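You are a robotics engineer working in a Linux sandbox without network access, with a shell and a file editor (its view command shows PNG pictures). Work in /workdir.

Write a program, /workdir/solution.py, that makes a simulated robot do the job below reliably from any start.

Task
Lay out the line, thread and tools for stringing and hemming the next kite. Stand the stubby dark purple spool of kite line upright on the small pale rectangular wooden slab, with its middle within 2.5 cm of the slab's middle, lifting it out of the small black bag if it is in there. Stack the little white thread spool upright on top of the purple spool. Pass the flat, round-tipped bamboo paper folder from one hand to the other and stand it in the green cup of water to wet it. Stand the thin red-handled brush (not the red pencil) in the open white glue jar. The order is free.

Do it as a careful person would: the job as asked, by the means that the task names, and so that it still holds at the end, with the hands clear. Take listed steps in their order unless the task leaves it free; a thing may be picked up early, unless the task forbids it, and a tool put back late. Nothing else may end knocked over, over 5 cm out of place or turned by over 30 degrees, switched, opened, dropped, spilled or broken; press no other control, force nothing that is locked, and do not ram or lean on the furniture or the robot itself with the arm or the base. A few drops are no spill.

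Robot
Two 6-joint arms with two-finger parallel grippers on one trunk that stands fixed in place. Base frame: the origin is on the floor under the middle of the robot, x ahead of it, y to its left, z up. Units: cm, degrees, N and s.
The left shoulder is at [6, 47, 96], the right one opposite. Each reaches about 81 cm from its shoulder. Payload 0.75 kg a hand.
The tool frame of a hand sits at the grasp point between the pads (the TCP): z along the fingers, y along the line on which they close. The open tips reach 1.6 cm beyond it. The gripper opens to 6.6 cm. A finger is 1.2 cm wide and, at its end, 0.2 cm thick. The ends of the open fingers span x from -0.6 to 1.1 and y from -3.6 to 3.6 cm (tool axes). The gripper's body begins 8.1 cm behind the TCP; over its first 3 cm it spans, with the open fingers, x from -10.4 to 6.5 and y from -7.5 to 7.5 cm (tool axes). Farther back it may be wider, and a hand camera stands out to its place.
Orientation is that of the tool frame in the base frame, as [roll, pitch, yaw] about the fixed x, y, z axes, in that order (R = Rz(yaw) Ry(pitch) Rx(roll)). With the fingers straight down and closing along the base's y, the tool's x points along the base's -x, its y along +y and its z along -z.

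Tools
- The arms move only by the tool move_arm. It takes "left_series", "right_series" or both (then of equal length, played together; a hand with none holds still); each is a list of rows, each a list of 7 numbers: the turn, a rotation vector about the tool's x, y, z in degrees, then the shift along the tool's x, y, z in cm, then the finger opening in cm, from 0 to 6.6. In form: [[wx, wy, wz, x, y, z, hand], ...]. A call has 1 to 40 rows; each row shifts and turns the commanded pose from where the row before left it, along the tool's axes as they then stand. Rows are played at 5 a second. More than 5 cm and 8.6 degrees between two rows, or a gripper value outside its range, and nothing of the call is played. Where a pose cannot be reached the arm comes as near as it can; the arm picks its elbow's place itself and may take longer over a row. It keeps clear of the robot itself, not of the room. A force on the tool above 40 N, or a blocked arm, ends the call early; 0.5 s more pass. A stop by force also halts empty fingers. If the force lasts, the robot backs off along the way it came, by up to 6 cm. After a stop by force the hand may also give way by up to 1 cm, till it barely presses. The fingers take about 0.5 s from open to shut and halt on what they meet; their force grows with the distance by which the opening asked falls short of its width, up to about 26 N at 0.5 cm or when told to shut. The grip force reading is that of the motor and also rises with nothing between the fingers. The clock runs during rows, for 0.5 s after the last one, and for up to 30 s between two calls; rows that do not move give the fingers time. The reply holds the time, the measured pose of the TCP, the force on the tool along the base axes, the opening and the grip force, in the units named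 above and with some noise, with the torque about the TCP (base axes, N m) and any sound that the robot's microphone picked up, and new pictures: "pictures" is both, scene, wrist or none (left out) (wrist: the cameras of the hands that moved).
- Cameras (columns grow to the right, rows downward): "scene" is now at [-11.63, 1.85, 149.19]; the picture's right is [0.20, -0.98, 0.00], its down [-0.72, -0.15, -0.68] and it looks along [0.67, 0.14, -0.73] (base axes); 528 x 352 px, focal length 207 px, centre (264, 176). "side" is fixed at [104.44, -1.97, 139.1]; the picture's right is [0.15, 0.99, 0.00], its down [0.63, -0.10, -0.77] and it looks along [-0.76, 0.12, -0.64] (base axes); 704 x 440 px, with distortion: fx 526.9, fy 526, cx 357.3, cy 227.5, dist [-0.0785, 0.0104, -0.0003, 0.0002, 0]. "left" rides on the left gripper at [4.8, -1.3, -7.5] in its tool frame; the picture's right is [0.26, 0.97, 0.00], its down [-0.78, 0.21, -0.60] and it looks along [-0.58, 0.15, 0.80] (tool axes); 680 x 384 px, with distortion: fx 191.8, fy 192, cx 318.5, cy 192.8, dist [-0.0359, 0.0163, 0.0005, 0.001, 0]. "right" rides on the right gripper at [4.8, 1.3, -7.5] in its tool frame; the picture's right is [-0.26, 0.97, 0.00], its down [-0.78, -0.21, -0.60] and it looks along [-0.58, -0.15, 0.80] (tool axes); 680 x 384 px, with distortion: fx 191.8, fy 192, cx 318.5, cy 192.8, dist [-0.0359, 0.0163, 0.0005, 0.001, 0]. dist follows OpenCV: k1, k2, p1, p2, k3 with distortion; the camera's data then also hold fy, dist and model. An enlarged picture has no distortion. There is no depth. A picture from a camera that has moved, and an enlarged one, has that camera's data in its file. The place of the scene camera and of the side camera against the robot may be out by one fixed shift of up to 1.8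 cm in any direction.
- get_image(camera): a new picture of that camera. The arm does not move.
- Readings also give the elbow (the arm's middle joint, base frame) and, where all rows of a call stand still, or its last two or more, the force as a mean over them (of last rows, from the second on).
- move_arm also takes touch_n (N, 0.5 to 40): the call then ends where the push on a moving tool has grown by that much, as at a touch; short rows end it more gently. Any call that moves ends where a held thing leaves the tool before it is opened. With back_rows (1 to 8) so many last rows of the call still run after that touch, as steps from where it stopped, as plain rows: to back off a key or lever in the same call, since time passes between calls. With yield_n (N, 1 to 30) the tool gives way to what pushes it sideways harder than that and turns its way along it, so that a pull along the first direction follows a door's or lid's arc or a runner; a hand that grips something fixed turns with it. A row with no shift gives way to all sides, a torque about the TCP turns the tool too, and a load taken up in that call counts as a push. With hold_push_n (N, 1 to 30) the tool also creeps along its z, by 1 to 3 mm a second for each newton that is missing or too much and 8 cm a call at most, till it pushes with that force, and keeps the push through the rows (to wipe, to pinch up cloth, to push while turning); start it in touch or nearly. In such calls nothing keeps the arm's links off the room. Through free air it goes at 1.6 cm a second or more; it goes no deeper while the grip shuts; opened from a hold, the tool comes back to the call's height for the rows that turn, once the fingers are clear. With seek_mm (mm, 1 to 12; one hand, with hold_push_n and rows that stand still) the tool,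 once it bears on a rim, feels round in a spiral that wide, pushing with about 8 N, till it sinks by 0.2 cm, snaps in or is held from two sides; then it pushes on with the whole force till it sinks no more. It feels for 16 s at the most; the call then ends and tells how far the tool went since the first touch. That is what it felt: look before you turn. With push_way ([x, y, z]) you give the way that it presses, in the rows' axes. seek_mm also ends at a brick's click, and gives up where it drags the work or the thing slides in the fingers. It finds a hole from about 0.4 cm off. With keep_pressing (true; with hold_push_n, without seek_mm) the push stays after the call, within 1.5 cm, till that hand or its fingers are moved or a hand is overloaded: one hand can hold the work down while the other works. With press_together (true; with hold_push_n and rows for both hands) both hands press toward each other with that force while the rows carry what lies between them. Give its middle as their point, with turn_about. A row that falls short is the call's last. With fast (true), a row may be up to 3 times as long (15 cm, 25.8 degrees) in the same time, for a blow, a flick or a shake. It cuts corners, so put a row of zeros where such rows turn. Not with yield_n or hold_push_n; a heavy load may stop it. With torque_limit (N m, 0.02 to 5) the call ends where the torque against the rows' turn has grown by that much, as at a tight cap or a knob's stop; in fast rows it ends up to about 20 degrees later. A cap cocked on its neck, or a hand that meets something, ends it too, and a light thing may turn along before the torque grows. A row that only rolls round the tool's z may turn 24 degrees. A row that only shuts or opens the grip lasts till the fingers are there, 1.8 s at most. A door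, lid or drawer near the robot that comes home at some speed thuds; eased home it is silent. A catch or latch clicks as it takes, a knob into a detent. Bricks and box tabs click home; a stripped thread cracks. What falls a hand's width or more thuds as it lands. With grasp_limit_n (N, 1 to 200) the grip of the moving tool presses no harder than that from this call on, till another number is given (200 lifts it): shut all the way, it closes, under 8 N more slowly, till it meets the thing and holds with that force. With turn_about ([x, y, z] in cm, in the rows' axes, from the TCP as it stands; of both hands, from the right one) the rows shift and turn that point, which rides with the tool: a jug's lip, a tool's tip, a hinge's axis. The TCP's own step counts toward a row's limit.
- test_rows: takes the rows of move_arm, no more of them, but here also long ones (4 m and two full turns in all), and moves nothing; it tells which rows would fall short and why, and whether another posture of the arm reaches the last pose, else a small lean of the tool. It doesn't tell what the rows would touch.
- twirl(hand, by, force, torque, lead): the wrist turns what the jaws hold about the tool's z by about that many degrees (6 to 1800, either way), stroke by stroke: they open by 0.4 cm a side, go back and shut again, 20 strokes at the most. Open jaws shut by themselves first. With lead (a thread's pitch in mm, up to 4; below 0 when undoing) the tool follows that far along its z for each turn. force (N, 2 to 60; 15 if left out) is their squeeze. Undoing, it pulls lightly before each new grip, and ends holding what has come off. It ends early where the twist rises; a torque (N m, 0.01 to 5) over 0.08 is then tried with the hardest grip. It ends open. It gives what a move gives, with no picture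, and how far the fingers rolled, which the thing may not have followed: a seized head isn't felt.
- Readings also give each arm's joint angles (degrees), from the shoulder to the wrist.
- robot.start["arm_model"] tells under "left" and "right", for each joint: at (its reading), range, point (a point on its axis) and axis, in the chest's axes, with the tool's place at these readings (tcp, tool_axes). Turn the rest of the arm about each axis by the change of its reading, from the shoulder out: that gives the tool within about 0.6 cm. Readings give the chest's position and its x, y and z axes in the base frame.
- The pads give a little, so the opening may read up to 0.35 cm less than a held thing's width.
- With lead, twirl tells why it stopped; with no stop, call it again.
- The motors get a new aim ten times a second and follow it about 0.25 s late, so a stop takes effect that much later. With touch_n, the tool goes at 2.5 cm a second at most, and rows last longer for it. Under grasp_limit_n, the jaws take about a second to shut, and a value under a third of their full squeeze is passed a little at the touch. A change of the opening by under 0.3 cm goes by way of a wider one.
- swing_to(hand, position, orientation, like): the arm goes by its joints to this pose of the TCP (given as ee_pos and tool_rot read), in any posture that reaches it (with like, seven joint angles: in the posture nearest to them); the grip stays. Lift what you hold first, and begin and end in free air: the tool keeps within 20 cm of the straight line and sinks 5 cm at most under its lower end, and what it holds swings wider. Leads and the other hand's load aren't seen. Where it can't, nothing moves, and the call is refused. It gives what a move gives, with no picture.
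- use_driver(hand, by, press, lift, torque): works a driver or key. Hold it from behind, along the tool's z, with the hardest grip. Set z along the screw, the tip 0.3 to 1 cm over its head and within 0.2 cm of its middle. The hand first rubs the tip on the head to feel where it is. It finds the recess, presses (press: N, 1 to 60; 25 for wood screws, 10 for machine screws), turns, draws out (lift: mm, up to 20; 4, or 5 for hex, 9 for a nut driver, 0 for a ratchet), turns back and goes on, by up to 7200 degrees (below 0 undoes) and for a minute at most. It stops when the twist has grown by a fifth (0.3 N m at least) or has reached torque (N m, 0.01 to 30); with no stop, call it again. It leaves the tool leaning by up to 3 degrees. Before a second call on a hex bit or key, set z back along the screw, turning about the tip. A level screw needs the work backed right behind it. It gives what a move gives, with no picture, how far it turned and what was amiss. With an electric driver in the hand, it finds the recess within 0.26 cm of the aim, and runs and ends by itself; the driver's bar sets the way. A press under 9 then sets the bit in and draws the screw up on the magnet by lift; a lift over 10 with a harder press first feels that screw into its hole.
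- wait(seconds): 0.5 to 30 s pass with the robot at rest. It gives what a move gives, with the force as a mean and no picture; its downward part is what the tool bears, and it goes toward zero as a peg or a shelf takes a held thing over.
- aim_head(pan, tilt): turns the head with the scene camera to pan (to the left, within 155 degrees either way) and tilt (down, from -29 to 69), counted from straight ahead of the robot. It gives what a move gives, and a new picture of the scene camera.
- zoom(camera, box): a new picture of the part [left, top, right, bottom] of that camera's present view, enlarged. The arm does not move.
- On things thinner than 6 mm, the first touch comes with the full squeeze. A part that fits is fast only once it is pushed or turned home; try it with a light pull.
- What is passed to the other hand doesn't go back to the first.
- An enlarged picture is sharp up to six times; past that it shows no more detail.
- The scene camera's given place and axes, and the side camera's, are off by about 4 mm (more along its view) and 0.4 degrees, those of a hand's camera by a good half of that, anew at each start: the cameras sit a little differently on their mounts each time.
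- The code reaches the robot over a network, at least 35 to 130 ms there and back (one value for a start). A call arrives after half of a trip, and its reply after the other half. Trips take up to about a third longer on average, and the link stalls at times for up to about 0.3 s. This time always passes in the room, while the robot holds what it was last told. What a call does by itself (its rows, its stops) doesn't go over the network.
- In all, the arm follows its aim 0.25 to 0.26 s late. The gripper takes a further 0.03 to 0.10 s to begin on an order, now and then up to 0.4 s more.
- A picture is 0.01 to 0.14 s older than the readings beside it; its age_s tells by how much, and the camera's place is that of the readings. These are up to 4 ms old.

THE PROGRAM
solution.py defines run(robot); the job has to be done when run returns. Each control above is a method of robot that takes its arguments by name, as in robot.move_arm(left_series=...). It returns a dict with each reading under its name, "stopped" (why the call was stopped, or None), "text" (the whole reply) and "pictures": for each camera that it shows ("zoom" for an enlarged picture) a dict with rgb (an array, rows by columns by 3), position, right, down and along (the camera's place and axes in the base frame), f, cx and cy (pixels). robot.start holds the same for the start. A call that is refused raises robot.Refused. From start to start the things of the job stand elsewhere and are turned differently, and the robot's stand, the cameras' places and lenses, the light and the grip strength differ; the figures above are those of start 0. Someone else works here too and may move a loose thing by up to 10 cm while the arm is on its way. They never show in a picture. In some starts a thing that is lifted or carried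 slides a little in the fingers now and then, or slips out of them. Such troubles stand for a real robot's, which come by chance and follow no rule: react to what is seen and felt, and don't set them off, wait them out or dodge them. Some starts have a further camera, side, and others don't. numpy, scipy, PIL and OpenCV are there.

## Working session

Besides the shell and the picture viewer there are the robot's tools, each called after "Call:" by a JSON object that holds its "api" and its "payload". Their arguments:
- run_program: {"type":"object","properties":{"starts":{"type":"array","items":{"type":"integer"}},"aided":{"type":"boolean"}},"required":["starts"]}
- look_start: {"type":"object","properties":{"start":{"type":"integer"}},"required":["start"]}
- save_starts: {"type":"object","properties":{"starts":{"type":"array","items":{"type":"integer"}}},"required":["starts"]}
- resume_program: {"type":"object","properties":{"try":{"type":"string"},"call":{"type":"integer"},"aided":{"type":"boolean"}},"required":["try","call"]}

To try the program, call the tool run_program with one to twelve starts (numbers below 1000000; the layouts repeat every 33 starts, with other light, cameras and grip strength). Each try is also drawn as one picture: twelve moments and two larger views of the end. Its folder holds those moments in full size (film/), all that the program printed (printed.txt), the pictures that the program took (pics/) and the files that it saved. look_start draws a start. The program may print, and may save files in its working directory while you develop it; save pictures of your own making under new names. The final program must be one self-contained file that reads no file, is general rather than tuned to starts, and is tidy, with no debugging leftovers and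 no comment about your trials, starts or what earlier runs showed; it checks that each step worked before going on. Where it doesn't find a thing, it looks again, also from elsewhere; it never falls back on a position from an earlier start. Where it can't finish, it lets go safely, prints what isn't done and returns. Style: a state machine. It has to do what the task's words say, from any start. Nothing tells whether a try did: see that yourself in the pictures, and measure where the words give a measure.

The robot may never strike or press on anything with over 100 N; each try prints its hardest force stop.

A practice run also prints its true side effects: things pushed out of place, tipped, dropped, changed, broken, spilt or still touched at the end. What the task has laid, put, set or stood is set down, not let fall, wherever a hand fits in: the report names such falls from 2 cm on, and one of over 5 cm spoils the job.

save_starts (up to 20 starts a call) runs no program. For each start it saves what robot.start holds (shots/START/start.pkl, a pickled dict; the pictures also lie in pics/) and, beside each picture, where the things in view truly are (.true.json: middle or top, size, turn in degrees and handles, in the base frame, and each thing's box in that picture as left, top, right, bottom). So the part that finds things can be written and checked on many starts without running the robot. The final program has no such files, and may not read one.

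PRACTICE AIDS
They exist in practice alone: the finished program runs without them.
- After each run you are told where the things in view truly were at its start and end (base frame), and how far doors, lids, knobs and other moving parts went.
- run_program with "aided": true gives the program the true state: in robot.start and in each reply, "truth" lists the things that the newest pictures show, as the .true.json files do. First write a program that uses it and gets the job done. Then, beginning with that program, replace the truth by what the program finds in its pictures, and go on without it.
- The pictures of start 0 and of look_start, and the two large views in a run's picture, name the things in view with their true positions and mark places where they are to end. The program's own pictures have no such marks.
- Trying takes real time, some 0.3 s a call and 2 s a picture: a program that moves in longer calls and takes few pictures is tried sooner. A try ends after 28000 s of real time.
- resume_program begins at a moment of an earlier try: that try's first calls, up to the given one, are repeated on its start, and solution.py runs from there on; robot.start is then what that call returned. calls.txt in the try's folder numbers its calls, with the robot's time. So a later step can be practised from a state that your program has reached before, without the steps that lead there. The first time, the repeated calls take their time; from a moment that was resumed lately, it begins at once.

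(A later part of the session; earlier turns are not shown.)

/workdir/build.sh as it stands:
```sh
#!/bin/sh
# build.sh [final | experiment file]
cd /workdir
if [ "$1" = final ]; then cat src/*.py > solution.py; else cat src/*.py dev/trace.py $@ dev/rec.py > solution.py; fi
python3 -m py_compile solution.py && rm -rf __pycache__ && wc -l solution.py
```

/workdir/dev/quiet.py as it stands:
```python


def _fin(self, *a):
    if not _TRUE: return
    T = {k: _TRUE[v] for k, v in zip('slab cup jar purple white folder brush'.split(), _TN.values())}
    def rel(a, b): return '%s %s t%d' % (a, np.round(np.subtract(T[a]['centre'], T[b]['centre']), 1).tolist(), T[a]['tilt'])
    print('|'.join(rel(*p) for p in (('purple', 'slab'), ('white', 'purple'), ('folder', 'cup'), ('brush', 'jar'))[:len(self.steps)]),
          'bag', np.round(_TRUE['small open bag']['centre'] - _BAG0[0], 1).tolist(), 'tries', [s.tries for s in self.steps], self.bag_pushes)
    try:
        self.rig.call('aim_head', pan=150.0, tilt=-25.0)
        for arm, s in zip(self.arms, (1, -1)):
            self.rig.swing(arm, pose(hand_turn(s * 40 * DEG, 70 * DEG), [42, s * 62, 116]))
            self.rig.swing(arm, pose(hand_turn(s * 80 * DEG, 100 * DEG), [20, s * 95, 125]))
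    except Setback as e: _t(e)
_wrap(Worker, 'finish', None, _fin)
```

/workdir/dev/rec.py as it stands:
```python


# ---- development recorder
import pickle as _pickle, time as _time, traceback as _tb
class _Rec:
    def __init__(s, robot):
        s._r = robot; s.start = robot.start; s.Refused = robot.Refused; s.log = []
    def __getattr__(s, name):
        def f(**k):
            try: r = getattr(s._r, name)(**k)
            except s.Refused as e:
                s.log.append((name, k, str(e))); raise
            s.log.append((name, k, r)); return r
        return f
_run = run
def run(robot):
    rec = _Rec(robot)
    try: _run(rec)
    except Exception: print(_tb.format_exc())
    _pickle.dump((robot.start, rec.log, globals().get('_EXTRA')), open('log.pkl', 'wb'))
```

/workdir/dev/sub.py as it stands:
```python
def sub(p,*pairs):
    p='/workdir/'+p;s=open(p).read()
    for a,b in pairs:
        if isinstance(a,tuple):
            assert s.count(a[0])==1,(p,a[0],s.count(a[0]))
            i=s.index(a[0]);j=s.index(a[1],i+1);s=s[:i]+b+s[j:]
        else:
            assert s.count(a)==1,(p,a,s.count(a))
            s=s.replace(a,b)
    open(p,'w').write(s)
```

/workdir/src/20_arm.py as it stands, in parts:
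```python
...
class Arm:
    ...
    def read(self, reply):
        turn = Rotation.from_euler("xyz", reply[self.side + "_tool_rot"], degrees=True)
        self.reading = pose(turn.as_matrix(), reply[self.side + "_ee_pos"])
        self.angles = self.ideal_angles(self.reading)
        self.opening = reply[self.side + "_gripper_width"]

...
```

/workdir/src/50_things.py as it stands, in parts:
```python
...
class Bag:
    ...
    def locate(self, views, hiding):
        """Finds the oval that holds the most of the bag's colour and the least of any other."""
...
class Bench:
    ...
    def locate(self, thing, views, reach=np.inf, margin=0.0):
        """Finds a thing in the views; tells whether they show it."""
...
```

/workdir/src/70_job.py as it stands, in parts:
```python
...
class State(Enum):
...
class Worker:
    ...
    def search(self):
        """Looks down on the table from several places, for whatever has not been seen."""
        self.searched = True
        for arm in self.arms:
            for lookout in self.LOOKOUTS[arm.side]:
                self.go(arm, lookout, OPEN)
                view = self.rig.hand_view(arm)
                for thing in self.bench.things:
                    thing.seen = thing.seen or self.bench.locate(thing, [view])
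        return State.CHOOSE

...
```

```bash
cd /workdir && cat src/10_geometry.py src/20_arm.py src/40_rig.py
```

```text
"""Lays out the line, thread, paper folder and glue brush for the next kite.

Lengths are in cm and angles in radians, unless a name or a comment says degrees.
Everything is placed in one frame, that of the table as the scene camera sees it. Each hand
finds its own true pose in that frame by matching the wood grain in its camera's pictures.
"""
import itertools
from dataclasses import dataclass
from enum import Enum, auto
from functools import cached_property

import cv2
import numpy as np
from scipy import ndimage
from scipy.spatial import ConvexHull
from scipy.spatial.transform import Rotation

SIDES = ("left", "right")
X, Y, Z = np.eye(3)
DEG = np.pi / 180
TABLE = 71.8  # height given to the table top; the hands learn where that is for them


# ---------------------------------------------------------------- geometry

def rot(vector):
    """Rotation matrices from rotation vectors."""
    vector = np.array(vector, float)
    flat = Rotation.from_rotvec(vector.reshape(-1, 3)).as_matrix()
    return flat.reshape(vector.shape[:-1] + (3, 3))


def about(axis, angle):
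    return rot(np.asarray(angle, float)[..., None] * axis)


def rotvec(matrix):
    return Rotation.from_matrix(matrix).as_rotvec()


def pose(turn=np.eye(3), place=(0, 0, 0)):
    """4 x 4 poses; either part may be a stack."""
    turn, place = np.asarray(turn), np.asarray(place)
    out = np.zeros(np.broadcast_shapes(turn.shape[:-2], place.shape[:-1]) + (4, 4))
    out[..., :3, :3], out[..., :3, 3], out[..., 3, 3] = turn, place, 1
    return out


def inv(poses):
    return np.linalg.inv(poses)


def apply(poses, points):
    return np.asarray(points) @ poses[..., :3, :3].swapaxes(-1, -2) + poses[..., None, :3, 3]


def shifted(poses, by):
    return pose(place=by) @ poses


def difference(a, b):
    """Shift and rotation vector that lead from pose b to pose a."""
    return np.r_[a[:3, 3] - b[:3, 3], rotvec(a[:3, :3] @ b[:3, :3].T)]


def length(vectors):
    return np.linalg.norm(vectors, axis=-1)


def unit(vectors):
    return vectors / np.maximum(length(vectors), 1e-9)[..., None]


def bearing(vectors):
    return np.arctan2(vectors[..., 1], vectors[..., 0])


def level(angle):
    """Horizontal unit vectors at these bearings."""
    angle = np.asarray(angle, float)
    return np.stack([np.cos(angle), np.sin(angle), np.zeros_like(angle)], -1)


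def combinations(*choices):
    """One flat array for each list of choices; together they run through all combinations."""
    return [a.ravel() for a in np.meshgrid(*choices, indexing="ij")]


def lattice(xs, ys, zs):
    return np.stack(combinations(xs, ys, zs), -1).astype(float)


def circle(step):
    """Angles all round, this many degrees apart."""
    return np.arange(0, 360, step) * DEG


def filled(corners, spacing=1.5):
    """Points about this far apart throughout a convex body, its edges included."""
    corners = corners[::len(corners) // 40 + 1]
    a, b = np.triu_indices(len(corners))
    points = np.linspace(corners[a], corners[b], 24).reshape(-1, 3)
    points = points[np.argsort(-length(points - corners.mean(0)))]
    return points[np.unique(np.floor(points / spacing), axis=0, return_index=True)[1]]


def hand_turn(heading, tilt):
    """Tool axes with level jaws and the fingers tilted from straight down toward the heading."""
    return about(Z, heading) @ about(Y, -np.asarray(tilt)) @ np.diag([-1.0, 1.0, -1.0])


def climb(score, spread, rounds=6, tries=160):
    """Maximises a vectorised score near zero by a random search that narrows."""
    dice = np.random.default_rng(0)
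    best, spread = np.zeros(len(spread)), np.array(spread, float)
    for _ in range(rounds):
        trial = best + dice.normal(size=(tries, len(best))) * spread
        trial[0] = best
        best, spread = trial[np.argmax(score(trial))], spread * 0.55
    return best


# ---------------------------------------------------------------- arms

OPEN = 6.6
EMPTY = 0.12  # jaws that shut to less than this hold nothing
FINGERTIP = 1.6  # how far the tips reach beyond the TCP
PAD_MIDDLE = 0.3  # tool x of the pads' middle line


def hand_parts(opening):
    """Corners of the convex pieces of a hand, in its tool frame: two fingers, two knuckles, the body."""
    wedge = np.array([[-0.15, 0, 1.6], [0.9, 0, 1.6], [-0.15, 0.1, 1.6], [0.9, 0.1, 1.6],
                      [-1.25, 0, -5.2], [2.0, 0, -5.2], [-0.9, 2.8, -3], [1.6, 2.8, -3]])
    knuckle = np.vstack([lattice([-1, 1.9], [1.6, 4], [-3.1]), lattice([-1.4, 2.2], [0, 4.6], [-4.8, -7])])
    fingers = [(part + [0, opening / 2, 0]) * [1, sign, 1] for part in (wedge, knuckle) for sign in (-1, 1)]
    return fingers + [lattice([-3.5, 3.5], [-7.5, 7.5], [-7.5, -11]),
                      lattice([-10.4, 6.5], [-3.2, 3.2], [-7.5, -13]),
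                      lattice([-3.5, 3.5], [-3.5, 3.5], [-11, -23])]


class Arm:
    """Kinematics of one arm, with what has been learnt of its errors and its friction.

    The angles are waist, shoulder, elbow, forearm roll, wrist pitch and wrist roll; all are
    zero with the arm stretched level along x.
    """

    AXES = (Z, Y, Y, X, Y, X)
    TOOL = about(Y, 90 * DEG)
    # Joint offsets, sag of four joints, tool shift and turn, table shift, turn and scale.
    ERROR_SPREAD = np.r_[np.array([0.8, 0.6, 0.7, 2.2, 1.5, 3, 0.6, 0.3, 0.3, 0.4]) * DEG,
                         [0.1] * 3, [0.3 * DEG] * 3, [1.5] * 3, [0.4 * DEG] * 3, 0.007]
    DRIFT = np.r_[[0.06 * DEG] * 6, [0] * 17]
    PICTURE_SPREAD = np.r_[[0.03] * 3, [0.12 * DEG] * 3]

    def __init__(self, start, side):
        self.side = side
        model, joints = start["arm_model"][side], [0, 1, 3, 4, 5, 6]
        chest = pose(np.array(start["chest axes"]).T, start["chest position"])
        chain = apply(chest, [model["point"][i] for i in (1, 3, 5)] + [model["tcp"]])
        self.shoulder, self.links = chain[0], length(np.diff(chain, axis=0))
        self.errors = np.zeros(len(self.ERROR_SPREAD))
        self.doubt = np.diag(self.ERROR_SPREAD ** 2)
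        # How far the command leads each joint while that turns backward and forward.
        self.lead = np.array([[-0.2, -1.85, -0.6, -0.25, -0.35, -0.25], [0.2, -0.25, 0.25, 0.25, 0.3, 0.25]]) * DEG
        self.read(start)
        self.command, self.aim_known, self.jaws = self.angles, False, OPEN
        self.camera = inv(self.reading) @ camera_pose(start["pictures"][side])

        axes = np.array(model["axis"])[joints] @ chest[:3, :3].T
        sense = np.sign([a @ t @ b for a, t, b in zip(axes, self.link_turns(self.angles), self.AXES)])
        travel = (np.array(model["range"]) - np.array(model["at"])[:, None])[joints] * DEG
        self.limits = np.sort(self.angles[:, None] + sense[:, None] * travel).T
        self.limits[0, [2, 4]] = 10 * DEG, 15 * DEG  # off the straight elbow and wrist
        self.limits[:, 3] = -130 * DEG, 130 * DEG

    def read(self, reply):
        turn = Rotation.from_euler("xyz", reply[self.side + "_tool_rot"], degrees=True)
        self.reading = pose(turn.as_matrix(), reply[self.side + "_ee_pos"])
        self.angles = self.ideal_angles(self.reading)
        self.opening = reply[self.side + "_gripper_width"]

    def link_turns(self, angles):
        turns = [about(axis, angles[..., i]) for i, axis in enumerate(self.AXES)]
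        return list(itertools.accumulate(turns, np.matmul))

    def skeleton(self, angles):
        """Elbow, wrist and tool pose of the arm as built."""
        turns = self.link_turns(angles)
        elbow = self.shoulder + turns[1][..., 0] * self.links[0]
        wrist = elbow + turns[2][..., 0] * self.links[1]
        return elbow, wrist, pose(turns[5] @ self.TOOL, wrist + turns[5][..., 0] * self.links[2])

    def ideal_angles(self, poses):
        upper, fore, hand = self.links
        reach = poses[..., :3, 3] - hand * poses[..., :3, 2] - self.shoulder
        elbow = np.arccos(np.clip((length(reach) ** 2 - upper ** 2 - fore ** 2) / (2 * upper * fore), -1, 1))
        shoulder = (-np.arctan2(reach[..., 2], length(reach[..., :2]))
                    - np.arctan2(fore * np.sin(elbow), upper + fore * np.cos(elbow)))
        forearm = about(Z, bearing(reach)) @ about(Y, shoulder + elbow)
        m = forearm.swapaxes(-1, -2) @ poses[..., :3, :3] @ self.TOOL.T
        return np.stack([bearing(reach), shoulder, elbow, np.arctan2(m[..., 1, 0], -m[..., 2, 0]),
                         np.arccos(np.clip(m[..., 0, 0], -1, 1)), np.arctan2(m[..., 0, 1], m[..., 0, 2])], -1)

    @staticmethod
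    def joint_errors(angles, errors):
        _, shoulder, elbow, roll, pitch, _ = np.moveaxis(angles, -1, 0)
        fore, zero = shoulder + elbow, np.zeros_like(roll)
        load = np.stack([zero, (np.cos(shoulder) + np.cos(fore)) * 0.7, np.cos(fore),
                         np.cos(fore) * np.sin(roll) * np.sin(pitch),
                         np.cos(fore) * np.cos(roll) * np.cos(pitch) - np.sin(fore) * np.sin(pitch), zero], -1)
        return errors[:6] + load * np.r_[0, errors[6:10], 0]

    def true_pose(self, angles, errors=None):
        """Where the tool really is when the joints read these angles."""
        e = self.errors if errors is None else errors
        tool = self.skeleton(angles + self.joint_errors(angles, e))[2] @ pose(rot(e[13:16]), e[10:13])
        tool[..., :3, 3] = (tool[..., :3, 3] - self.shoulder) * (1 + e[22])
        return pose(rot(e[19:22]), self.shoulder + e[16:19]) @ tool

    def angles_for(self, poses):
        """What the joints must read for the tool to really be at these poses."""
        e = self.errors
        tool = inv(pose(rot(e[19:22]), self.shoulder + e[16:19])) @ poses
        tool[..., :3, 3] = tool[..., :3, 3] / (1 + e[22]) + self.shoulder
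        angles = self.ideal_angles(tool @ inv(pose(rot(e[13:16]), e[10:13])))
        return angles - self.joint_errors(angles - e[:6], e)

    @property
    def pose(self):
        return self.true_pose(self.angles)

    def slack(self, poses):
        """Degrees left to the nearest joint limit; below zero where a pose is out of reach."""
        angles = self.angles_for(poses)
        return np.minimum(angles - self.limits[0], self.limits[1] - angles).min(-1) / DEG

    def learn(self, camera, covariance):
        """Kalman update of the errors from a measured pose of the hand's camera; odd ones count less."""
        def predict(errors):
            return self.true_pose(self.angles, errors) @ self.camera

        expected = predict(self.errors)
        slope = np.array([difference(predict(self.errors + step), expected)
                          for step in np.eye(len(self.errors)) * 1e-4]).T / 1e-4
        doubt = self.doubt + np.diag(self.DRIFT ** 2)
        noise = covariance + np.diag(self.PICTURE_SPREAD ** 2)
        surprise, spread = difference(camera, expected), slope @ doubt @ slope.T + noise
        oddness = max(1, surprise @ inv(spread) @ surprise / 15)
        gain = doubt @ slope.T @ inv(spread + (oddness ** 2 - 1) * covariance)
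        self.errors = self.errors + gain @ surprise
        self.doubt = doubt - gain @ slope @ doubt

    def commands_along(self, angles):
        """Joint commands that lead the wanted angles by as much as friction holds them back."""
        lead, commands = self.command - self.angles, []
        for before, after in zip([self.angles, *angles], angles):
            lead = np.clip(lead + 10 * (after - before), *self.lead)
            commands.append(after + lead)
        return np.array(commands)

    def learn_friction(self, wanted, moved):
        """Adapts the leads of the joints that were still being dragged when a move ended."""
        for way, sign in enumerate((-1, 1)):
            dragged = np.isclose(self.command - wanted, self.lead[way]) & (moved * sign > 0.1 * DEG)
            self.lead[way] += dragged * np.clip(0.5 * (wanted - self.angles), -0.25 * DEG, 0.25 * DEG)
        self.lead = np.sort(np.clip(self.lead, -2.5 * DEG, 1.5 * DEG), axis=0)


# ---------------------------------------------------------------- the robot

class Setback(Exception):
    """A step did not work out; the job looks afresh and tries again."""


def between(arm, start, end):
    """Poses on a straight line, turned as the joints would turn the tool on their own way."""
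    a, b = arm.angles_for(start), arm.angles_for(end)
    count = int(max(length(end[:3, 3] - start[:3, 3]) / 1.5, np.abs(b - a).max() / (5 * DEG))) + 2
    share = np.linspace(0, 1, count)[1:, None]
    poses = arm.true_pose(a + share * (b - a))
    poses[:, :3, 3] = start[:3, 3] + share * (end[:3, 3] - start[:3, 3])
    return poses


def route(arm, stops):
    """The poses from where the hand is through all the stops."""
    stops = [arm.pose, *stops]
    return np.concatenate([between(arm, a, b) for a, b in zip(stops, stops[1:])])


class Rig:
    """Moves the arms and takes the pictures."""

    WORKPLACE = np.array([43.0, 5.0, TABLE])

    def __init__(self, robot):
        self.robot = robot
        self.arms = {side: Arm(robot.start, side) for side in SIDES}
        self.head = robot.start["pictures"]["scene"]
        self.head_error = np.zeros(3)
        self.table = None
        self.wood = {}

    def call(self, control, **arguments):
        try:
            reply = getattr(self.robot, control)(**arguments)
        except self.robot.Refused as refusal:
            raise Setback(f"{control} was refused: {refusal}") from refusal
        if "left_ee_pos" in reply:
            for arm in self.arms.values():
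                arm.read(reply)
        return reply

    def swing(self, arm, target):
        """Goes to a pose by an absolute order, after which the commanded pose is known."""
        angles = arm.angles_for(target)
        aim = arm.skeleton(angles)[2]
        turn = Rotation.from_matrix(aim[:3, :3]).as_euler("xyz", degrees=True)
        reply = self.call("swing_to", hand=arm.side, position=aim[:3, 3].tolist(), orientation=turn.tolist())
        self.finish(arm, angles, reply)

    def finish(self, arm, command, reply):
        arm.aim_known = not reply["stopped"]
        arm.command = command if arm.aim_known else arm.angles
        if reply["stopped"]:
            raise Setback(f"the {arm.side} arm was stopped: {reply['stopped']}")

    def play(self, arm, commands, openings):
        """Plays joint commands as rows of move_arm."""
        for first in range(0, len(commands), 40):
            part = commands[first:first + 40]
            aims = arm.skeleton(np.vstack([arm.command, part]))[2]
            steps = inv(aims[:-1]) @ aims[1:]
            rows = np.c_[rotvec(steps[:, :3, :3]) / DEG, steps[:, :3, 3], openings[first:first + 40]]
            arm.jaws, known = rows[-1, 6], arm.aim_known
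            self.finish(arm, part[-1], self.call("move_arm", **{arm.side + "_series": rows.round(5).tolist()}))
            arm.aim_known = known

    def move(self, arm, stops, speed=18.0, opening=None, touching=False):
        """Moves smoothly through the stops, at up to about this many cm a second."""
        path = np.concatenate([[arm.pose], route(arm, stops)])
        angles, steps = arm.angles_for(path), inv(path[:-1]) @ path[1:]
        turning = min(7.0, 1.5 + speed * 0.4) * DEG
        rows = np.max([length(steps[:, :3, 3]) / (speed / 5), length(rotvec(steps[:, :3, :3])) / turning,
                       np.abs(np.diff(angles, axis=0)).max(1) / (1.3 * turning)], 0)
        due = np.r_[0, np.cumsum(rows + 1e-6)]
        count = np.arange(int(np.ceil(due[-1] + 1.8)))
        pace = np.minimum(1, np.minimum((count + 1) / 2, (count[::-1] + 0.7) / 3))
        times = np.r_[np.cumsum(pace) / pace.sum(), 1] * due[-1]
        wanted = np.stack([np.interp(times, due, joint) for joint in angles.T], 1)
        before = arm.angles
        self.play(arm, arm.commands_along(wanted), np.full(len(wanted), arm.jaws if opening is None else opening))
        if arm.aim_known and not touching:
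            arm.learn_friction(wanted[-1], arm.angles - before)

    def settle(self, arm, target, within=0.12):
        """Nudges the hand till it is on the target; gives how far off it stays."""
        for _ in range(2):
            if within < length(arm.pose[:3, 3] - target[:3, 3]) < 1.2:
                self.move(arm, [target], speed=3)
        return length(arm.pose[:3, 3] - target[:3, 3])

    def grip(self, arm, *openings):
        """Sets the jaws to each opening in turn while the arm stands still."""
        self.play(arm, np.tile(arm.command, (len(openings), 1)), np.clip(openings, 0, OPEN))

    def map_table(self):
        """Turns the head to the table and maps that; gives the view from which it did."""
        sight = self.WORKPLACE - self.head["position"]
        tilt = np.arctan2(-sight[2], length(sight[:2])) / DEG
        self.head = self.call("aim_head", pan=0.0, tilt=float(tilt))["pictures"]["scene"]
        view = self.scene_view()
        self.table = TableMap(view)
        return self.prepare(view, "scene")

    def lower_head(self, view, by):
        """Corrects the scene camera's height above the table, which sets the map's scale."""
        self.head_error = by * Z
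        view.pose = shifted(view.pose, -by * Z)
        self.table = TableMap(view)

    def find_mount(self, arm):
        pictures = self.hand_picture(arm), self.robot.start["pictures"][arm.side]
        arm.camera = shifted(arm.camera, mount_error([View(picture, arm.camera) for picture in pictures]))

    def prepare(self, view, camera):
        """Marks what the arms hide in a view and finds the table's colour in it."""
        for arm in self.arms.values():
            parts = [apply(arm.pose, part) for part in hand_parts(arm.opening)]
            (elbow, wrist, _), girth = arm.skeleton(arm.angles), lattice(*[[-3.5, 3.5]] * 3)
            parts += [np.vstack([elbow + girth, end + girth]) for end in (arm.shoulder, wrist)]
            view.clear = view.without(parts[:4] if camera == arm.side else parts)
        if self.table:
            wood = self.table.colour_in(view)
            view.wood = self.wood[camera] = self.wood.get(camera, self.wood.get("scene")) if wood is None else wood
        return view

    def scene_view(self, point=WORKPLACE, tiles=2, focal=850):
        """An enlarged picture from the scene camera, put together from tiles x tiles zooms."""
        size = np.array(self.head["rgb"].shape[1::-1])
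        span = np.round(size / np.gcd(*size) * np.ceil(np.gcd(*size) * self.head["f"] / focal))
        middle = View(self.head, camera_pose(self.head)).project(point + self.head_error)
        corner = np.clip(np.round(middle - span * tiles / 2), 0, size - span * tiles)

        def tile(column, row):
            low = corner + span * [column, row]
            return self.call("zoom", camera="scene", box=[int(v) for v in (*low, *(low + span))])["pictures"]["zoom"]

        grid = [[tile(column, row) for column in range(tiles)] for row in range(tiles)]
        picture = dict(grid[0][0], rgb=stitch([stitch([t["rgb"] for t in row], 1) for row in grid], 0))
        return self.prepare(View(picture, shifted(camera_pose(picture), -self.head_error)), "scene")

    def hand_picture(self, arm):
        return self.call("get_image", camera=arm.side)["pictures"][arm.side]

    def hand_view(self, arm):
        """A picture from a hand's camera, by which the arm also learns where it really is."""
        view = self.prepare(View(self.hand_picture(arm), arm.pose @ arm.camera), arm.side)
        located = self.table.locate(view)
        if located:
            arm.learn(*located)
            view.pose = arm.pose @ arm.camera
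        return view
```

```bash
cd /workdir && cat > /tmp/e.py <<'EOF'
exec(open('dev/sub.py').read())
sub('src/70_job.py',('self.bench.locate(thing, [view])\n        return State.CHOOSE','self.bench.locate(thing, [view], margin=0.1)\n        return State.CHOOSE'))
EOF
python3 /tmp/e.py && ./build.sh dev/quiet.py && cp -r src keep/src_013
```

```text
1738 solution.py
```

Call:
{"api": "run_program", "payload": {"starts": [264,265,266,268,270,271,272,273,275,276,277,279], "aided": true}}

```text
start 264: the program ran to its end; ended at 229 s after 154 calls; force stops 0; side effects: none; picture: runs/013_start264/film.png
truly, at the start (base frame, cm): line spool middle [58.4, -15.4, 73.8], turned -19.0 degrees; dye sample board middle [48.3, 2.1, 72.2], turned 12.0 degrees; thread spool middle [33.9, -7.1, 73.9], turned 176.0 degrees; bamboo paper folder middle [42.7, -18.9, 72.1], turned -135.0 degrees; rinse cup middle [43.4, 23.3, 76.1], turned 117.0 degrees; glue brush middle [33.6, 12.5, 72.1], turned -102.0 degrees; glue jar middle [57.7, 26.7, 76.4], turned 142.0 degrees
truly, at the end (base frame, cm): line spool middle [47.9, 2.0, 74.7], turned 40.0 degrees; dye sample board middle [48.3, 2.1, 72.2], turned 12.0 degrees; thread spool middle [47.8, 2.0, 78.8], turned -174.0 degrees; bamboo paper folder middle [43.9, 24.9, 79.3], turned -108.0 degrees; rinse cup middle [43.4, 23.3, 76.1], turned 117.0 degrees; glue brush middle [58.0, 24.8, 80.6], turned 98.0 degrees; glue jar middle [57.7, 26.7, 76.4], turned 142.0 degrees
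All done.
purple [-0.4, -0.1, 2.5] t0|white [-0.1, 0.0, 4.1] t0|folder [0.5, 1.6, 3.2] t93|brush [0.3, -1.9, 4.2] t75 bag [-0.2, 0.1, 0.0] tries [1, 1, 1, 1] 0

start 265: the program ran to its end; ended at 239 s after 151 calls; force stops 0; side effects: none; picture: runs/013_start265/film.png
truly, at the start (base frame, cm): line spool middle [47.6, -22.8, 73.8], turned -9.0 degrees; dye sample board middle [35.1, -2.1, 72.2], turned 101.0 degrees; thread spool middle [31.8, -15.2, 73.9], turned 3.0 degrees; bamboo paper folder middle [38.3, -24.0, 72.1], turned 113.0 degrees; rinse cup middle [37.1, 28.7, 76.1], turned -123.0 degrees; glue brush middle [31.1, 11.3, 72.1], turned 158.0 degrees; glue jar middle [53.4, 25.9, 76.4], turned -65.0 degrees; small open bag middle [55.5, -22.8, 73.4]; paper offcut middle [53.5, -15.8, 72.0], its own corners [[49.9, -14.4, 71.8], [51.0, -17.0, 71.8], [54.4, -17.3, 72.1], [56.8, -14.5, 71.8]], 100% lying open; paper offcut middle [54.0, -8.7, 72.0], its own corners [[51.8, -4.8, 71.8], [52.8, -10.0, 72.2], [55.7, -13.0, 71.8], [54.9, -2.6, 71.8]], 100% lying open; paper offcut middle [57.2, -5.3, 71.9], its own corners [[55.0, -2.3, 71.8], [51.9, -4.6, 71.8], [60.8, -8.6, 71.8], [60.5, -5.3, 71.8]], 100% lying open; paper offcut middle [57.3, -13.5, 72.0], its own corners [[55.2, -12.7, 71.9], [55.7, -13.7, 71.9], [59.5, -15.0, 71.8], [58.1, -12.8, 71.8]], 100% lying open; paper offcut middle [60.2, -2.0, 71.9], its own corners [[58.2, -0.7, 72.3], [58.5, -4.4, 71.9], [61.7, -5.5, 71.8], [61.8, 0.4, 71.8]], 100% lying open; paper offcut middle [59.7, -11.4, 72.0], its own corners [[59.2, -8.9, 71.8], [58.3, -13.0, 71.8], [60.8, -12.3, 72.0], [60.9, -10.3, 71.8]], 100% lying open
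truly, at the end (base frame, cm): line spool middle [35.1, -2.2, 74.7], turned 55.0 degrees; dye sample board middle [35.1, -2.1, 72.2], turned 101.0 degrees; thread spool middle [35.1, -2.1, 78.8], turned -71.0 degrees; bamboo paper folder middle [38.2, 29.9, 79.3], turned -136.0 degrees; rinse cup middle [37.1, 28.7, 76.1], turned -123.0 degrees; glue brush middle [53.5, 24.0, 80.6], turned 96.0 degrees; glue jar middle [53.4, 25.9, 76.4], turned -65.0 degrees
All done.
purple [0.0, -0.1, 2.5] t0|white [0.0, 0.1, 4.1] t0|folder [1.1, 1.2, 3.2] t99|brush [0.1, -1.9, 4.2] t75 bag [0.0, 0.0, 0.0] tries [1, 1, 1, 1] 0

start 266: the program ran to its end; ended at 232 s after 158 calls; force stops 0; side effects: none; picture: runs/013_start266/film.png
truly, at the start (base frame, cm): line spool middle [57.5, -20.0, 73.8], turned -80.0 degrees; dye sample board middle [41.8, -4.4, 72.2], turned 179.0 degrees; thread spool middle [31.9, 2.9, 73.9], turned 161.0 degrees; bamboo paper folder middle [42.2, -23.0, 72.1], turned -116.0 degrees; rinse cup middle [39.4, 27.7, 76.1], turned -119.0 degrees; glue brush middle [49.7, 8.5, 72.1], turned -17.0 degrees; glue jar middle [50.9, 26.1, 76.4], turned -173.0 degrees; paper offcut middle [53.5, -15.8, 72.0], its own corners [[49.9, -14.4, 71.8], [51.0, -17.0, 71.8], [54.4, -17.3, 72.1], [56.8, -14.5, 71.8]], 100% lying open; paper offcut middle [54.0, -8.7, 72.0], its own corners [[51.8, -4.8, 71.8], [52.8, -10.0, 72.2], [55.7, -13.0, 71.8], [54.9, -2.6, 71.8]], 100% lying open; small open bag middle [55.5, -22.8, 73.4]; paper offcut middle [57.3, -13.5, 72.0], its own corners [[55.2, -12.7, 71.9], [55.7, -13.7, 71.9], [59.5, -15.0, 71.8], [58.1, -12.8, 71.8]], 100% lying open; paper offcut middle [57.2, -5.3, 71.9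], its own corners [[55.0, -2.3, 71.8], [51.9, -4.6, 71.8], [60.8, -8.6, 71.8], [60.5, -5.3, 71.8]], 100% lying open; paper offcut middle [59.7, -11.4, 72.0], its own corners [[59.2, -8.9, 71.8], [58.3, -13.0, 71.8], [60.8, -12.3, 72.0], [60.9, -10.3, 71.8]], 100% lying open; paper offcut middle [60.2, -2.0, 71.9], its own corners [[58.2, -0.7, 72.3], [58.5, -4.4, 71.9], [61.7, -5.5, 71.8], [61.8, 0.4, 71.8]], 100% lying open
truly, at the end (base frame, cm): line spool middle [41.7, -4.5, 74.7], turned -34.0 degrees; dye sample board middle [41.8, -4.4, 72.2], turned 179.0 degrees; thread spool middle [41.6, -4.4, 78.8], turned -156.0 degrees; bamboo paper folder middle [40.7, 28.7, 79.3], turned -144.0 degrees; rinse cup middle [39.4, 27.7, 76.1], turned -119.0 degrees; glue brush middle [51.2, 24.3, 80.6], turned 101.0 degrees; glue jar middle [50.9, 26.1, 76.4], turned -173.0 degrees
All done.
purple [-0.1, -0.1, 2.5] t0|white [-0.1, 0.1, 4.1] t0|folder [1.3, 1.0, 3.2] t91|brush [0.3, -1.8, 4.2] t74 bag [0.0, 0.0, 0.0] tries [1, 1, 1, 1] 0

start 268: the program ran to its end; ended at 243 s after 151 calls; force stops 0; side effects: none; picture: runs/013_start268/film.png
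truly, at the start (base frame, cm): line spool middle [49.7, -28.9, 73.8], turned -5.0 degrees; dye sample board middle [38.4, -6.1, 72.2], turned 5.0 degrees; thread spool middle [25.5, -2.8, 73.9], turned -103.0 degrees; bamboo paper folder middle [37.1, -26.1, 72.1], turned 26.0 degrees; rinse cup middle [36.1, 32.6, 76.1], turned 75.0 degrees; glue brush middle [41.5, 6.9, 72.1], turned 176.0 degrees; glue jar middle [50.6, 17.6, 76.4], turned 22.0 degrees; small open bag middle [55.7, -22.7, 73.4]; paper offcut middle [53.5, -15.8, 72.0], its own corners [[49.9, -14.4, 71.8], [51.0, -17.0, 71.8], [54.4, -17.3, 72.1], [56.8, -14.5, 71.8]], 100% lying open; paper offcut middle [54.0, -8.7, 72.0], its own corners [[51.8, -4.8, 71.8], [52.8, -10.0, 72.2], [55.7, -13.0, 71.8], [54.9, -2.6, 71.8]], 100% lying open; paper offcut middle [57.2, -5.3, 71.9], its own corners [[55.0, -2.3, 71.8], [51.9, -4.5, 71.8], [60.8, -8.6, 71.8], [60.5, -5.3, 71.8]], 100% lying open; paper offcut middle [60.2, -2.0, 71.9], its own corners [[58.2, -0.7, 72.3], [58.5, -4.4, 71.9], [61.7, -5.5, 71.8], [61.8, 0.5, 71.8]], 100% lying open; paper offcut middle [57.3, -13.5, 72.0], its own corners [[55.2, -12.7, 71.9], [55.7, -13.7, 71.9], [59.5, -14.9, 71.8], [58.1, -12.8, 71.8]], 100% lying open; paper offcut middle [59.7, -11.4, 72.0], its own corners [[59.2, -8.9, 71.8], [58.3, -13.0, 71.8], [60.8, -12.3, 72.0], [60.9, -10.3, 71.8]], 100% lying open
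truly, at the end (base frame, cm): line spool middle [38.4, -6.5, 74.7], turned -132.0 degrees; dye sample board middle [38.4, -6.1, 72.2], turned 4.0 degrees; thread spool middle [38.5, -6.6, 78.8], turned -143.0 degrees; bamboo paper folder middle [37.7, 33.6, 78.9], turned -151.0 degrees; rinse cup middle [36.1, 32.6, 76.1], turned 75.0 degrees; glue brush middle [50.3, 15.8, 80.6], turned 77.0 degrees; glue jar middle [50.6, 17.6, 76.4], turned 22.0 degrees
All done.
purple [0.0, -0.4, 2.5] t0|white [0.1, -0.1, 4.1] t0|folder [1.6, 1.0, 2.8] t125|brush [-0.3, -1.8, 4.2] t75 bag [0.0, 0.0, 0.0] tries [1, 1, 1, 1] 0

start 270: the program ran to its end; ended at 282 s after 178 calls; force stops 0; side effects: none; picture: runs/013_start270/film.png
truly, at the start (base frame, cm): line spool middle [57.5, -30.2, 73.8], turned -149.0 degrees; dye sample board middle [45.0, -7.1, 72.2], turned 140.0 degrees; thread spool middle [31.6, -16.6, 73.9], turned -9.0 degrees; bamboo paper folder middle [43.6, -26.8, 72.1], turned 156.0 degrees; rinse cup middle [38.8, 28.8, 76.1], turned -107.0 degrees; glue brush middle [41.8, 15.8, 72.1], turned -41.0 degrees; glue jar middle [65.3, 17.8, 76.4], turned -117.0 degrees
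truly, at the end (base frame, cm): line spool middle [44.7, -7.7, 74.7], turned -105.0 degrees; dye sample board middle [45.0, -7.1, 72.2], turned 140.0 degrees; thread spool middle [44.6, -7.8, 78.8], turned 175.0 degrees; bamboo paper folder middle [40.4, 29.6, 78.7], turned -154.0 degrees; rinse cup middle [38.8, 28.8, 76.1], turned -107.0 degrees; glue brush middle [63.5, 16.8, 80.7], turned 36.0 degrees; glue jar middle [65.2, 17.7, 76.4], turned -117.0 degrees
All done.
purple [-0.3, -0.6, 2.5] t0|white [-0.1, -0.1, 4.1] t0|folder [1.6, 0.8, 2.6] t125|brush [-1.7, -0.9, 4.3] t84 bag [0.1, 0.0, 0.0] tries [1, 1, 1, 1] 1

start 271: the program ran to its end; ended at 235 s after 156 calls; force stops 0; side effects: none; picture: runs/013_start271/film.png
truly, at the start (base frame, cm): line spool middle [67.5, -16.2, 73.9], turned 174.0 degrees; dye sample board middle [52.0, -3.4, 72.2], turned -135.0 degrees; thread spool middle [37.2, -10.6, 73.9], turned 56.0 degrees; bamboo paper folder middle [39.9, -26.8, 72.1], turned 162.0 degrees; rinse cup middle [48.5, 33.4, 76.1], turned 165.0 degrees; glue brush middle [49.1, 9.1, 72.1], turned -178.0 degrees; glue jar middle [67.0, 20.5, 76.4], turned 75.0 degrees; paper offcut middle [64.0, -8.7, 72.0], its own corners [[61.8, -4.8, 71.8], [62.8, -10.0, 72.1], [65.7, -13.0, 71.8], [64.9, -2.6, 71.9]], 100% lying open
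truly, at the end (base frame, cm): line spool middle [52.0, -3.6, 74.7], turned -145.0 degrees; dye sample board middle [52.0, -3.4, 72.2], turned -135.0 degrees; thread spool middle [52.1, -3.5, 78.8], turned 111.0 degrees; bamboo paper folder middle [48.9, 35.2, 78.8], turned -99.0 degrees; rinse cup middle [48.5, 33.4, 76.1], turned 165.0 degrees; glue brush middle [67.8, 19.4, 79.9], turned 124.0 degrees; glue jar middle [67.0, 20.5, 76.4], turned 75.0 degrees
All done.
purple [0.0, -0.2, 2.5] t0|white [0.1, 0.1, 4.1] t0|folder [0.4, 1.8, 2.7] t55|brush [0.8, -1.1, 3.5] t62 bag [-0.5, -0.9, -0.3] tries [1, 1, 1, 1] 0

start 272: the program ran to its end; ended at 239 s after 156 calls; force stops 0; side effects: none; picture: runs/013_start272/film.png
truly, at the start (base frame, cm): line spool middle [55.5, -20.7, 73.8], turned 158.0 degrees; dye sample board middle [41.5, -3.3, 72.2], turned -125.0 degrees; thread spool middle [26.2, 6.3, 73.9], turned -38.0 degrees; bamboo paper folder middle [33.8, -21.8, 72.1], turned 72.0 degrees; rinse cup middle [40.9, 26.8, 76.1], turned 36.0 degrees; glue brush middle [37.1, 14.8, 72.1], turned 155.0 degrees; glue jar middle [55.6, 18.7, 76.4], turned -177.0 degrees; paper offcut middle [53.5, -15.8, 72.0], its own corners [[49.9, -14.4, 71.8], [51.0, -17.0, 71.8], [54.4, -17.3, 72.1], [56.8, -14.5, 71.8]], 100% lying open; paper offcut middle [54.0, -8.7, 72.0], its own corners [[51.8, -4.8, 71.8], [52.8, -10.0, 72.2], [55.7, -13.0, 71.8], [54.9, -2.6, 71.8]], 100% lying open; small open bag middle [55.5, -22.8, 73.4]; paper offcut middle [57.3, -13.5, 72.0], its own corners [[55.2, -12.7, 71.9], [55.7, -13.7, 71.9], [59.5, -14.9, 71.8], [58.1, -12.8, 71.8]], 100% lying open; paper offcut middle [57.2, -5.3, 71.9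], its own corners [[55.0, -2.3, 71.8], [51.9, -4.5, 71.8], [60.8, -8.6, 71.8], [60.5, -5.3, 71.8]], 100% lying open; paper offcut middle [59.7, -11.4, 72.0], its own corners [[59.2, -8.9, 71.8], [58.3, -13.0, 71.8], [60.8, -12.3, 72.0], [60.9, -10.3, 71.8]], 100% lying open; paper offcut middle [60.2, -2.0, 71.9], its own corners [[58.2, -0.7, 72.3], [58.5, -4.4, 71.9], [61.7, -5.5, 71.8], [61.8, 0.5, 71.8]], 100% lying open
truly, at the end (base frame, cm): line spool middle [41.2, -3.4, 74.7], turned 154.0 degrees; dye sample board middle [41.5, -3.3, 72.2], turned -125.0 degrees; thread spool middle [41.1, -3.2, 78.8], turned 57.0 degrees; bamboo paper folder middle [41.6, 28.5, 78.7], turned -114.0 degrees; rinse cup middle [40.9, 26.8, 76.1], turned 36.0 degrees; glue brush middle [56.1, 16.9, 80.6], turned 101.0 degrees; glue jar middle [55.6, 18.7, 76.4], turned -177.0 degrees
All done.
purple [-0.3, -0.1, 2.5] t0|white [-0.1, 0.2, 4.1] t0|folder [0.7, 1.7, 2.6] t56|brush [0.5, -1.8, 4.2] t74 bag [0.0, 0.0, 0.0] tries [1, 1, 1, 1] 0

start 273: the program ran to its end; ended at 357 s after 232 calls; force stops 0; side effects: none; picture: runs/013_start273/film.png
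truly, at the start (base frame, cm): line spool middle [57.5, -20.1, 73.8], turned -34.0 degrees; dye sample board middle [40.6, -5.2, 72.2], turned 16.0 degrees; thread spool middle [27.9, -3.5, 73.9], turned -84.0 degrees; bamboo paper folder middle [38.0, -22.5, 72.1], turned 20.0 degrees; rinse cup middle [48.5, 31.4, 76.1], turned -34.0 degrees; glue brush middle [33.1, 12.7, 72.1], turned -13.0 degrees; glue jar middle [54.2, 18.0, 76.4], turned -118.0 degrees; paper offcut middle [53.5, -10.8, 72.0], its own corners [[49.9, -9.4, 71.8], [51.0, -12.0, 71.8], [54.4, -12.3, 72.1], [56.8, -9.5, 71.8]], 100% lying open; small open bag middle [55.6, -18.1, 73.5]; paper offcut middle [54.0, -3.7, 72.0], its own corners [[51.8, 0.2, 71.8], [52.8, -5.0, 72.2], [55.7, -8.0, 71.8], [54.9, 2.4, 71.8]], 100% lying open; paper offcut middle [57.3, -8.5, 72.0], its own corners [[55.2, -7.7, 71.9], [55.7, -8.7, 71.9], [59.5, -10.0, 71.8], [58.1, -7.8, 71.8]], 100% lying open; paper offcut middle [57.2, -0.3, 71.9], its own corners [[55.0, 2.7, 71.8], [51.9, 0.4, 71.8], [60.8, -3.6, 71.8], [60.5, -0.3, 71.8]], 100% lying open; paper offcut middle [60.2, 3.0, 71.9], its own corners [[58.2, 4.3, 72.3], [58.5, 0.6, 71.9], [61.7, -0.5, 71.8], [61.8, 5.4, 71.8]], 100% lying open; paper offcut middle [59.7, -6.4, 72.0], its own corners [[59.2, -3.9, 71.8], [58.3, -8.0, 71.8], [60.8, -7.3, 72.0], [60.9, -5.3, 71.8]], 100% lying open
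truly, at the end (base frame, cm): line spool middle [40.6, -5.2, 74.7], turned 111.0 degrees; dye sample board middle [40.6, -5.2, 72.2], turned 16.0 degrees; thread spool middle [40.5, -5.4, 78.8], turned -170.0 degrees; bamboo paper folder middle [48.9, 33.2, 78.7], turned -103.0 degrees; rinse cup middle [48.5, 31.4, 76.1], turned -34.0 degrees; glue brush middle [53.9, 16.1, 80.6], turned 83.0 degrees; glue jar middle [54.2, 18.0, 76.4], turned -118.0 degrees
All done.
purple [0.0, 0.0, 2.5] t0|white [-0.1, -0.2, 4.1] t0|folder [0.4, 1.8, 2.6] t125|brush [-0.3, -1.9, 4.2] t75 bag [2.4, -0.9, 0.0] tries [1, 1, 3, 1] 0

start 275: the program ran to its end; ended at 241 s after 161 calls; force stops 0; side effects: none; picture: runs/013_start275/film.png
truly, at the start (base frame, cm): line spool middle [55.0, -19.2, 73.8], turned -29.0 degrees; dye sample board middle [39.9, -1.1, 72.2], turned -88.0 degrees; thread spool middle [25.3, -0.7, 73.9], turned -158.0 degrees; bamboo paper folder middle [40.6, -20.3, 72.1], turned -133.0 degrees; rinse cup middle [32.8, 31.1, 76.1], turned 99.0 degrees; glue brush middle [43.4, 12.1, 72.1], turned 2.0 degrees; glue jar middle [45.1, 19.1, 76.4], turned 6.0 degrees; paper offcut middle [54.0, -3.7, 72.0], its own corners [[51.8, 0.2, 71.8], [52.8, -5.0, 72.2], [55.7, -8.0, 71.8], [54.9, 2.4, 71.8]], 100% lying open; paper offcut middle [57.2, -0.3, 71.9], its own corners [[55.0, 2.7, 71.8], [51.9, 0.5, 71.8], [60.8, -3.6, 71.8], [60.5, -0.3, 71.8]], 100% lying open; paper offcut middle [60.2, 3.0, 71.9], its own corners [[58.2, 4.3, 72.3], [58.5, 0.6, 71.9], [61.7, -0.5, 71.8], [61.8, 5.5, 71.8]], 100% lying open; small open bag middle [55.5, -17.8, 73.4]; paper offcut middle [53.5, -10.8, 72.0], its own corners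 [[49.9, -9.4, 71.8], [51.0, -12.0, 71.8], [54.4, -12.3, 72.1], [56.8, -9.5, 71.8]], 100% lying open; paper offcut middle [57.3, -8.5, 72.0], its own corners [[55.2, -7.7, 71.9], [55.7, -8.7, 71.9], [59.5, -9.9, 71.8], [58.1, -7.8, 71.8]], 100% lying open; paper offcut middle [59.7, -6.4, 72.0], its own corners [[59.2, -3.9, 71.8], [58.3, -8.0, 71.8], [60.8, -7.3, 72.0], [60.9, -5.3, 71.8]], 100% lying open
truly, at the end (base frame, cm): line spool middle [39.9, -1.1, 74.7], turned 17.0 degrees; dye sample board middle [39.9, -1.1, 72.2], turned -88.0 degrees; thread spool middle [39.9, -1.0, 78.8], turned 106.0 degrees; bamboo paper folder middle [33.2, 29.5, 79.3], turned 111.0 degrees; rinse cup middle [32.8, 31.1, 76.1], turned 99.0 degrees; glue brush middle [44.7, 17.3, 80.6], turned 81.0 degrees; glue jar middle [45.1, 19.1, 76.4], turned 6.0 degrees
All done.
purple [0.0, 0.0, 2.5] t0|white [0.0, 0.1, 4.1] t0|folder [0.4, -1.6, 3.2] t90|brush [-0.4, -1.8, 4.2] t74 bag [0.0, 0.0, 0.0] tries [1, 1, 1, 1] 0

start 276: the program ran to its end; ended at 253 s after 147 calls; force stops 0; side effects: none; picture: runs/013_start276/film.png
truly, at the start (base frame, cm): line spool middle [41.2, -11.0, 74.7], turned 32.0 degrees; dye sample board middle [44.6, -9.5, 72.2], turned -12.0 degrees; thread spool middle [30.7, -8.4, 73.9], turned 66.0 degrees; bamboo paper folder middle [35.3, -27.3, 72.1], turned -30.0 degrees; rinse cup middle [36.2, 16.4, 76.1], turned 12.0 degrees; glue brush middle [31.3, 4.8, 72.1], turned 174.0 degrees; glue jar middle [52.7, 23.1, 76.4], turned 54.0 degrees; small open bag middle [45.4, -18.6, 74.3]; paper offcut middle [53.4, -20.5, 71.9], its own corners [[49.6, -19.5, 71.8], [51.0, -21.9, 71.8], [54.4, -22.0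, 72.0], [56.6, -19.0, 71.8]], 100% lying open; paper offcut middle [54.0, -13.7, 72.0], its own corners [[51.8, -9.8, 71.8], [52.8, -15.0, 72.2], [55.7, -18.0, 71.8], [54.9, -7.6, 71.8]], 100% lying open; paper offcut middle [57.3, -18.5, 72.0], its own corners [[55.2, -17.7, 71.9], [55.6, -18.7, 71.9], [59.5, -19.9, 71.8], [58.1, -17.8, 71.8]], 100% lying open; paper offcut middle [57.2, -10.3, 71.9], its own corners [[55.0, -7.3, 71.8], [51.9, -9.6, 71.8], [60.8, -13.6, 71.8], [60.5, -10.3, 71.8]], 100% lying open; paper offcut middle [59.7, -16.4, 72.0], its own corners [[59.2, -13.9, 71.8], [58.3, -18.0, 71.8], [60.8, -17.3, 72.0], [60.9, -15.3, 71.8]], 100% lying open; paper offcut middle [60.2, -7.0, 71.9], its own corners [[58.2, -5.7, 72.3], [58.5, -9.4, 71.9], [61.7, -10.5, 71.8], [61.8, -4.6, 71.8]], 100% lying open
truly, at the end (base frame, cm): line spool middle [44.8, -9.5, 74.7], turned 143.0 degrees; dye sample board middle [44.6, -9.5, 72.2], turned -12.0 degrees; thread spool middle [44.5, -9.7, 78.8], turned -91.0 degrees; bamboo paper folder middle [38.0, 17.0, 78.8], turned -160.0 degrees; rinse cup middle [36.2, 16.4, 76.1], turned 12.0 degrees; glue brush middle [53.1, 21.3, 80.5], turned 104.0 degrees; glue jar middle [52.7, 23.1, 76.4], turned 54.0 degrees
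All done.
purple [0.2, 0.0, 2.5] t0|white [-0.3, -0.2, 4.1] t0|folder [1.8, 0.6, 2.7] t125|brush [0.4, -1.8, 4.1] t72 bag [0.0, 0.1, -0.3] tries [1, 1, 1, 1] 0

start 277: the program ran to its end; ended at 218 s after 150 calls; force stops 0; side effects: none; picture: runs/013_start277/film.png
truly, at the start (base frame, cm): line spool middle [47.4, -20.1, 73.8], turned -154.0 degrees; dye sample board middle [40.2, -3.5, 72.2], turned -180.0 degrees; thread spool middle [33.5, 10.9, 73.9], turned -75.0 degrees; bamboo paper folder middle [32.9, -20.3, 72.1], turned 19.0 degrees; rinse cup middle [40.5, 23.8, 76.1], turned 124.0 degrees; glue brush middle [35.0, 16.1, 72.1], turned -179.0 degrees; glue jar middle [58.9, 15.5, 76.4], turned -85.0 degrees; paper offcut middle [54.0, -3.7, 72.0], its own corners [[51.8, 0.2, 71.8], [52.8, -5.0, 72.2], [55.7, -8.0, 71.8], [54.9, 2.4, 71.8]], 100% lying open; paper offcut middle [57.2, -0.3, 71.9], its own corners [[55.0, 2.7, 71.8], [51.9, 0.5, 71.8], [60.8, -3.6, 71.8], [60.5, -0.3, 71.8]], 100% lying open; small open bag middle [55.5, -17.8, 73.4]; paper offcut middle [53.5, -10.8, 72.0], its own corners [[49.9, -9.4, 71.8], [51.0, -12.0, 71.8], [54.4, -12.3, 72.1], [56.8, -9.5, 71.8]], 100% lying open; paper offcut middle [60.2, 3.0, 71.9], its own corners [[58.2, 4.3, 72.3], [58.5, 0.6, 71.9], [61.7, -0.5, 71.8], [61.8, 5.5, 71.8]], 100% lying open; paper offcut middle [57.3, -8.5, 72.0], its own corners [[55.2, -7.7, 71.9], [55.7, -8.7, 71.9], [59.5, -9.9, 71.8], [58.1, -7.8, 71.8]], 100% lying open; paper offcut middle [59.7, -6.4, 72.0], its own corners [[59.2, -3.9, 71.8], [58.3, -8.0, 71.8], [60.8, -7.3, 72.0], [60.9, -5.3, 71.8]], 100% lying open
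truly, at the end (base frame, cm): line spool middle [40.5, -3.7, 74.7], turned -86.0 degrees; dye sample board middle [40.2, -3.5, 72.2], turned -180.0 degrees; thread spool middle [40.7, -3.7, 78.8], turned -171.0 degrees; bamboo paper folder middle [42.1, 24.7, 78.6], turned -155.0 degrees; rinse cup middle [40.5, 23.8, 76.1], turned 124.0 degrees; glue brush middle [59.0, 14.1, 79.9], turned 94.0 degrees; glue jar middle [58.9, 15.5, 76.4], turned -85.0 degrees
All done.
purple [0.3, -0.2, 2.5] t0|white [0.2, 0.0, 4.1] t0|folder [1.6, 0.9, 2.5] t124|brush [0.1, -1.4, 3.5] t62 bag [0.0, 0.0, 0.0] tries [1, 1, 1, 1] 0

start 279: the program ran to its end; ended at 240 s after 156 calls; force stops 0; side effects: none; picture: runs/013_start279/film.png
truly, at the start (base frame, cm): line spool middle [49.6, -19.1, 73.8], turned -173.0 degrees; dye sample board middle [36.0, -2.0, 72.2], turned 0.0 degrees; thread spool middle [25.0, -8.4, 73.9], turned 116.0 degrees; bamboo paper folder middle [31.7, -17.9, 72.1], turned -22.0 degrees; rinse cup middle [28.6, 29.7, 76.1], turned 131.0 degrees; glue brush middle [28.8, 15.6, 72.1], turned -137.0 degrees; glue jar middle [45.6, 12.3, 76.4], turned -17.0 degrees; small open bag middle [50.5, -17.8, 73.4]; paper offcut middle [48.5, -10.8, 72.0], its own corners [[44.9, -9.4, 71.8], [46.0, -12.0, 71.8], [49.4, -12.3, 72.1], [51.8, -9.5, 71.8]], 100% lying open; paper offcut middle [52.3, -8.5, 72.0], its own corners [[50.2, -7.7, 71.9], [50.7, -8.7, 71.9], [54.5, -10.0, 71.8], [53.1, -7.8, 71.8]], 100% lying open; paper offcut middle [49.0, -3.7, 72.0], its own corners [[46.8, 0.2, 71.8], [47.8, -5.0, 72.2], [50.7, -8.0, 71.8], [49.9, 2.4, 71.8]], 100% lying open; paper offcut middle [54.7, -6.4, 72.0], its own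 corners [[54.2, -3.9, 71.8], [53.3, -8.0, 71.8], [55.8, -7.3, 72.0], [55.9, -5.3, 71.8]], 100% lying open; paper offcut middle [52.2, -0.3, 71.9], its own corners [[50.0, 2.7, 71.8], [46.9, 0.4, 71.8], [55.8, -3.6, 71.8], [55.5, -0.3, 71.8]], 100% lying open; paper offcut middle [55.2, 3.0, 71.9], its own corners [[53.2, 4.3, 72.3], [53.5, 0.6, 71.9], [56.7, -0.5, 71.8], [56.8, 5.4, 71.8]], 100% lying open; paper strip middle [68.3, -25.0, 72.0], its own corners [[59.8, -23.2, 72.0], [60.1, -25.7, 72.0], [77.0, -26.1, 72.0], [76.3, -24.0, 72.0]], 100% lying open
truly, at the end (base frame, cm): line spool middle [36.0, -2.1, 74.7], turned -111.0 degrees; dye sample board middle [36.0, -2.0, 72.2], turned 0.0 degrees; thread spool middle [36.1, -2.3, 78.8], turned 43.0 degrees; bamboo paper folder middle [30.3, 30.3, 78.6], turned -159.0 degrees; rinse cup middle [28.6, 29.7, 76.1], turned 131.0 degrees; glue brush middle [44.8, 10.6, 80.6], turned 64.0 degrees; glue jar middle [45.6, 12.3, 76.4], turned -17.0 degrees
All done.
purple [0.0, -0.1, 2.5] t0|white [0.1, -0.2, 4.1] t0|folder [1.7, 0.6, 2.5] t56|brush [-0.8, -1.7, 4.2] t73 bag [0.0, 0.0, 0.0] tries [1, 1, 1, 1] 0
```

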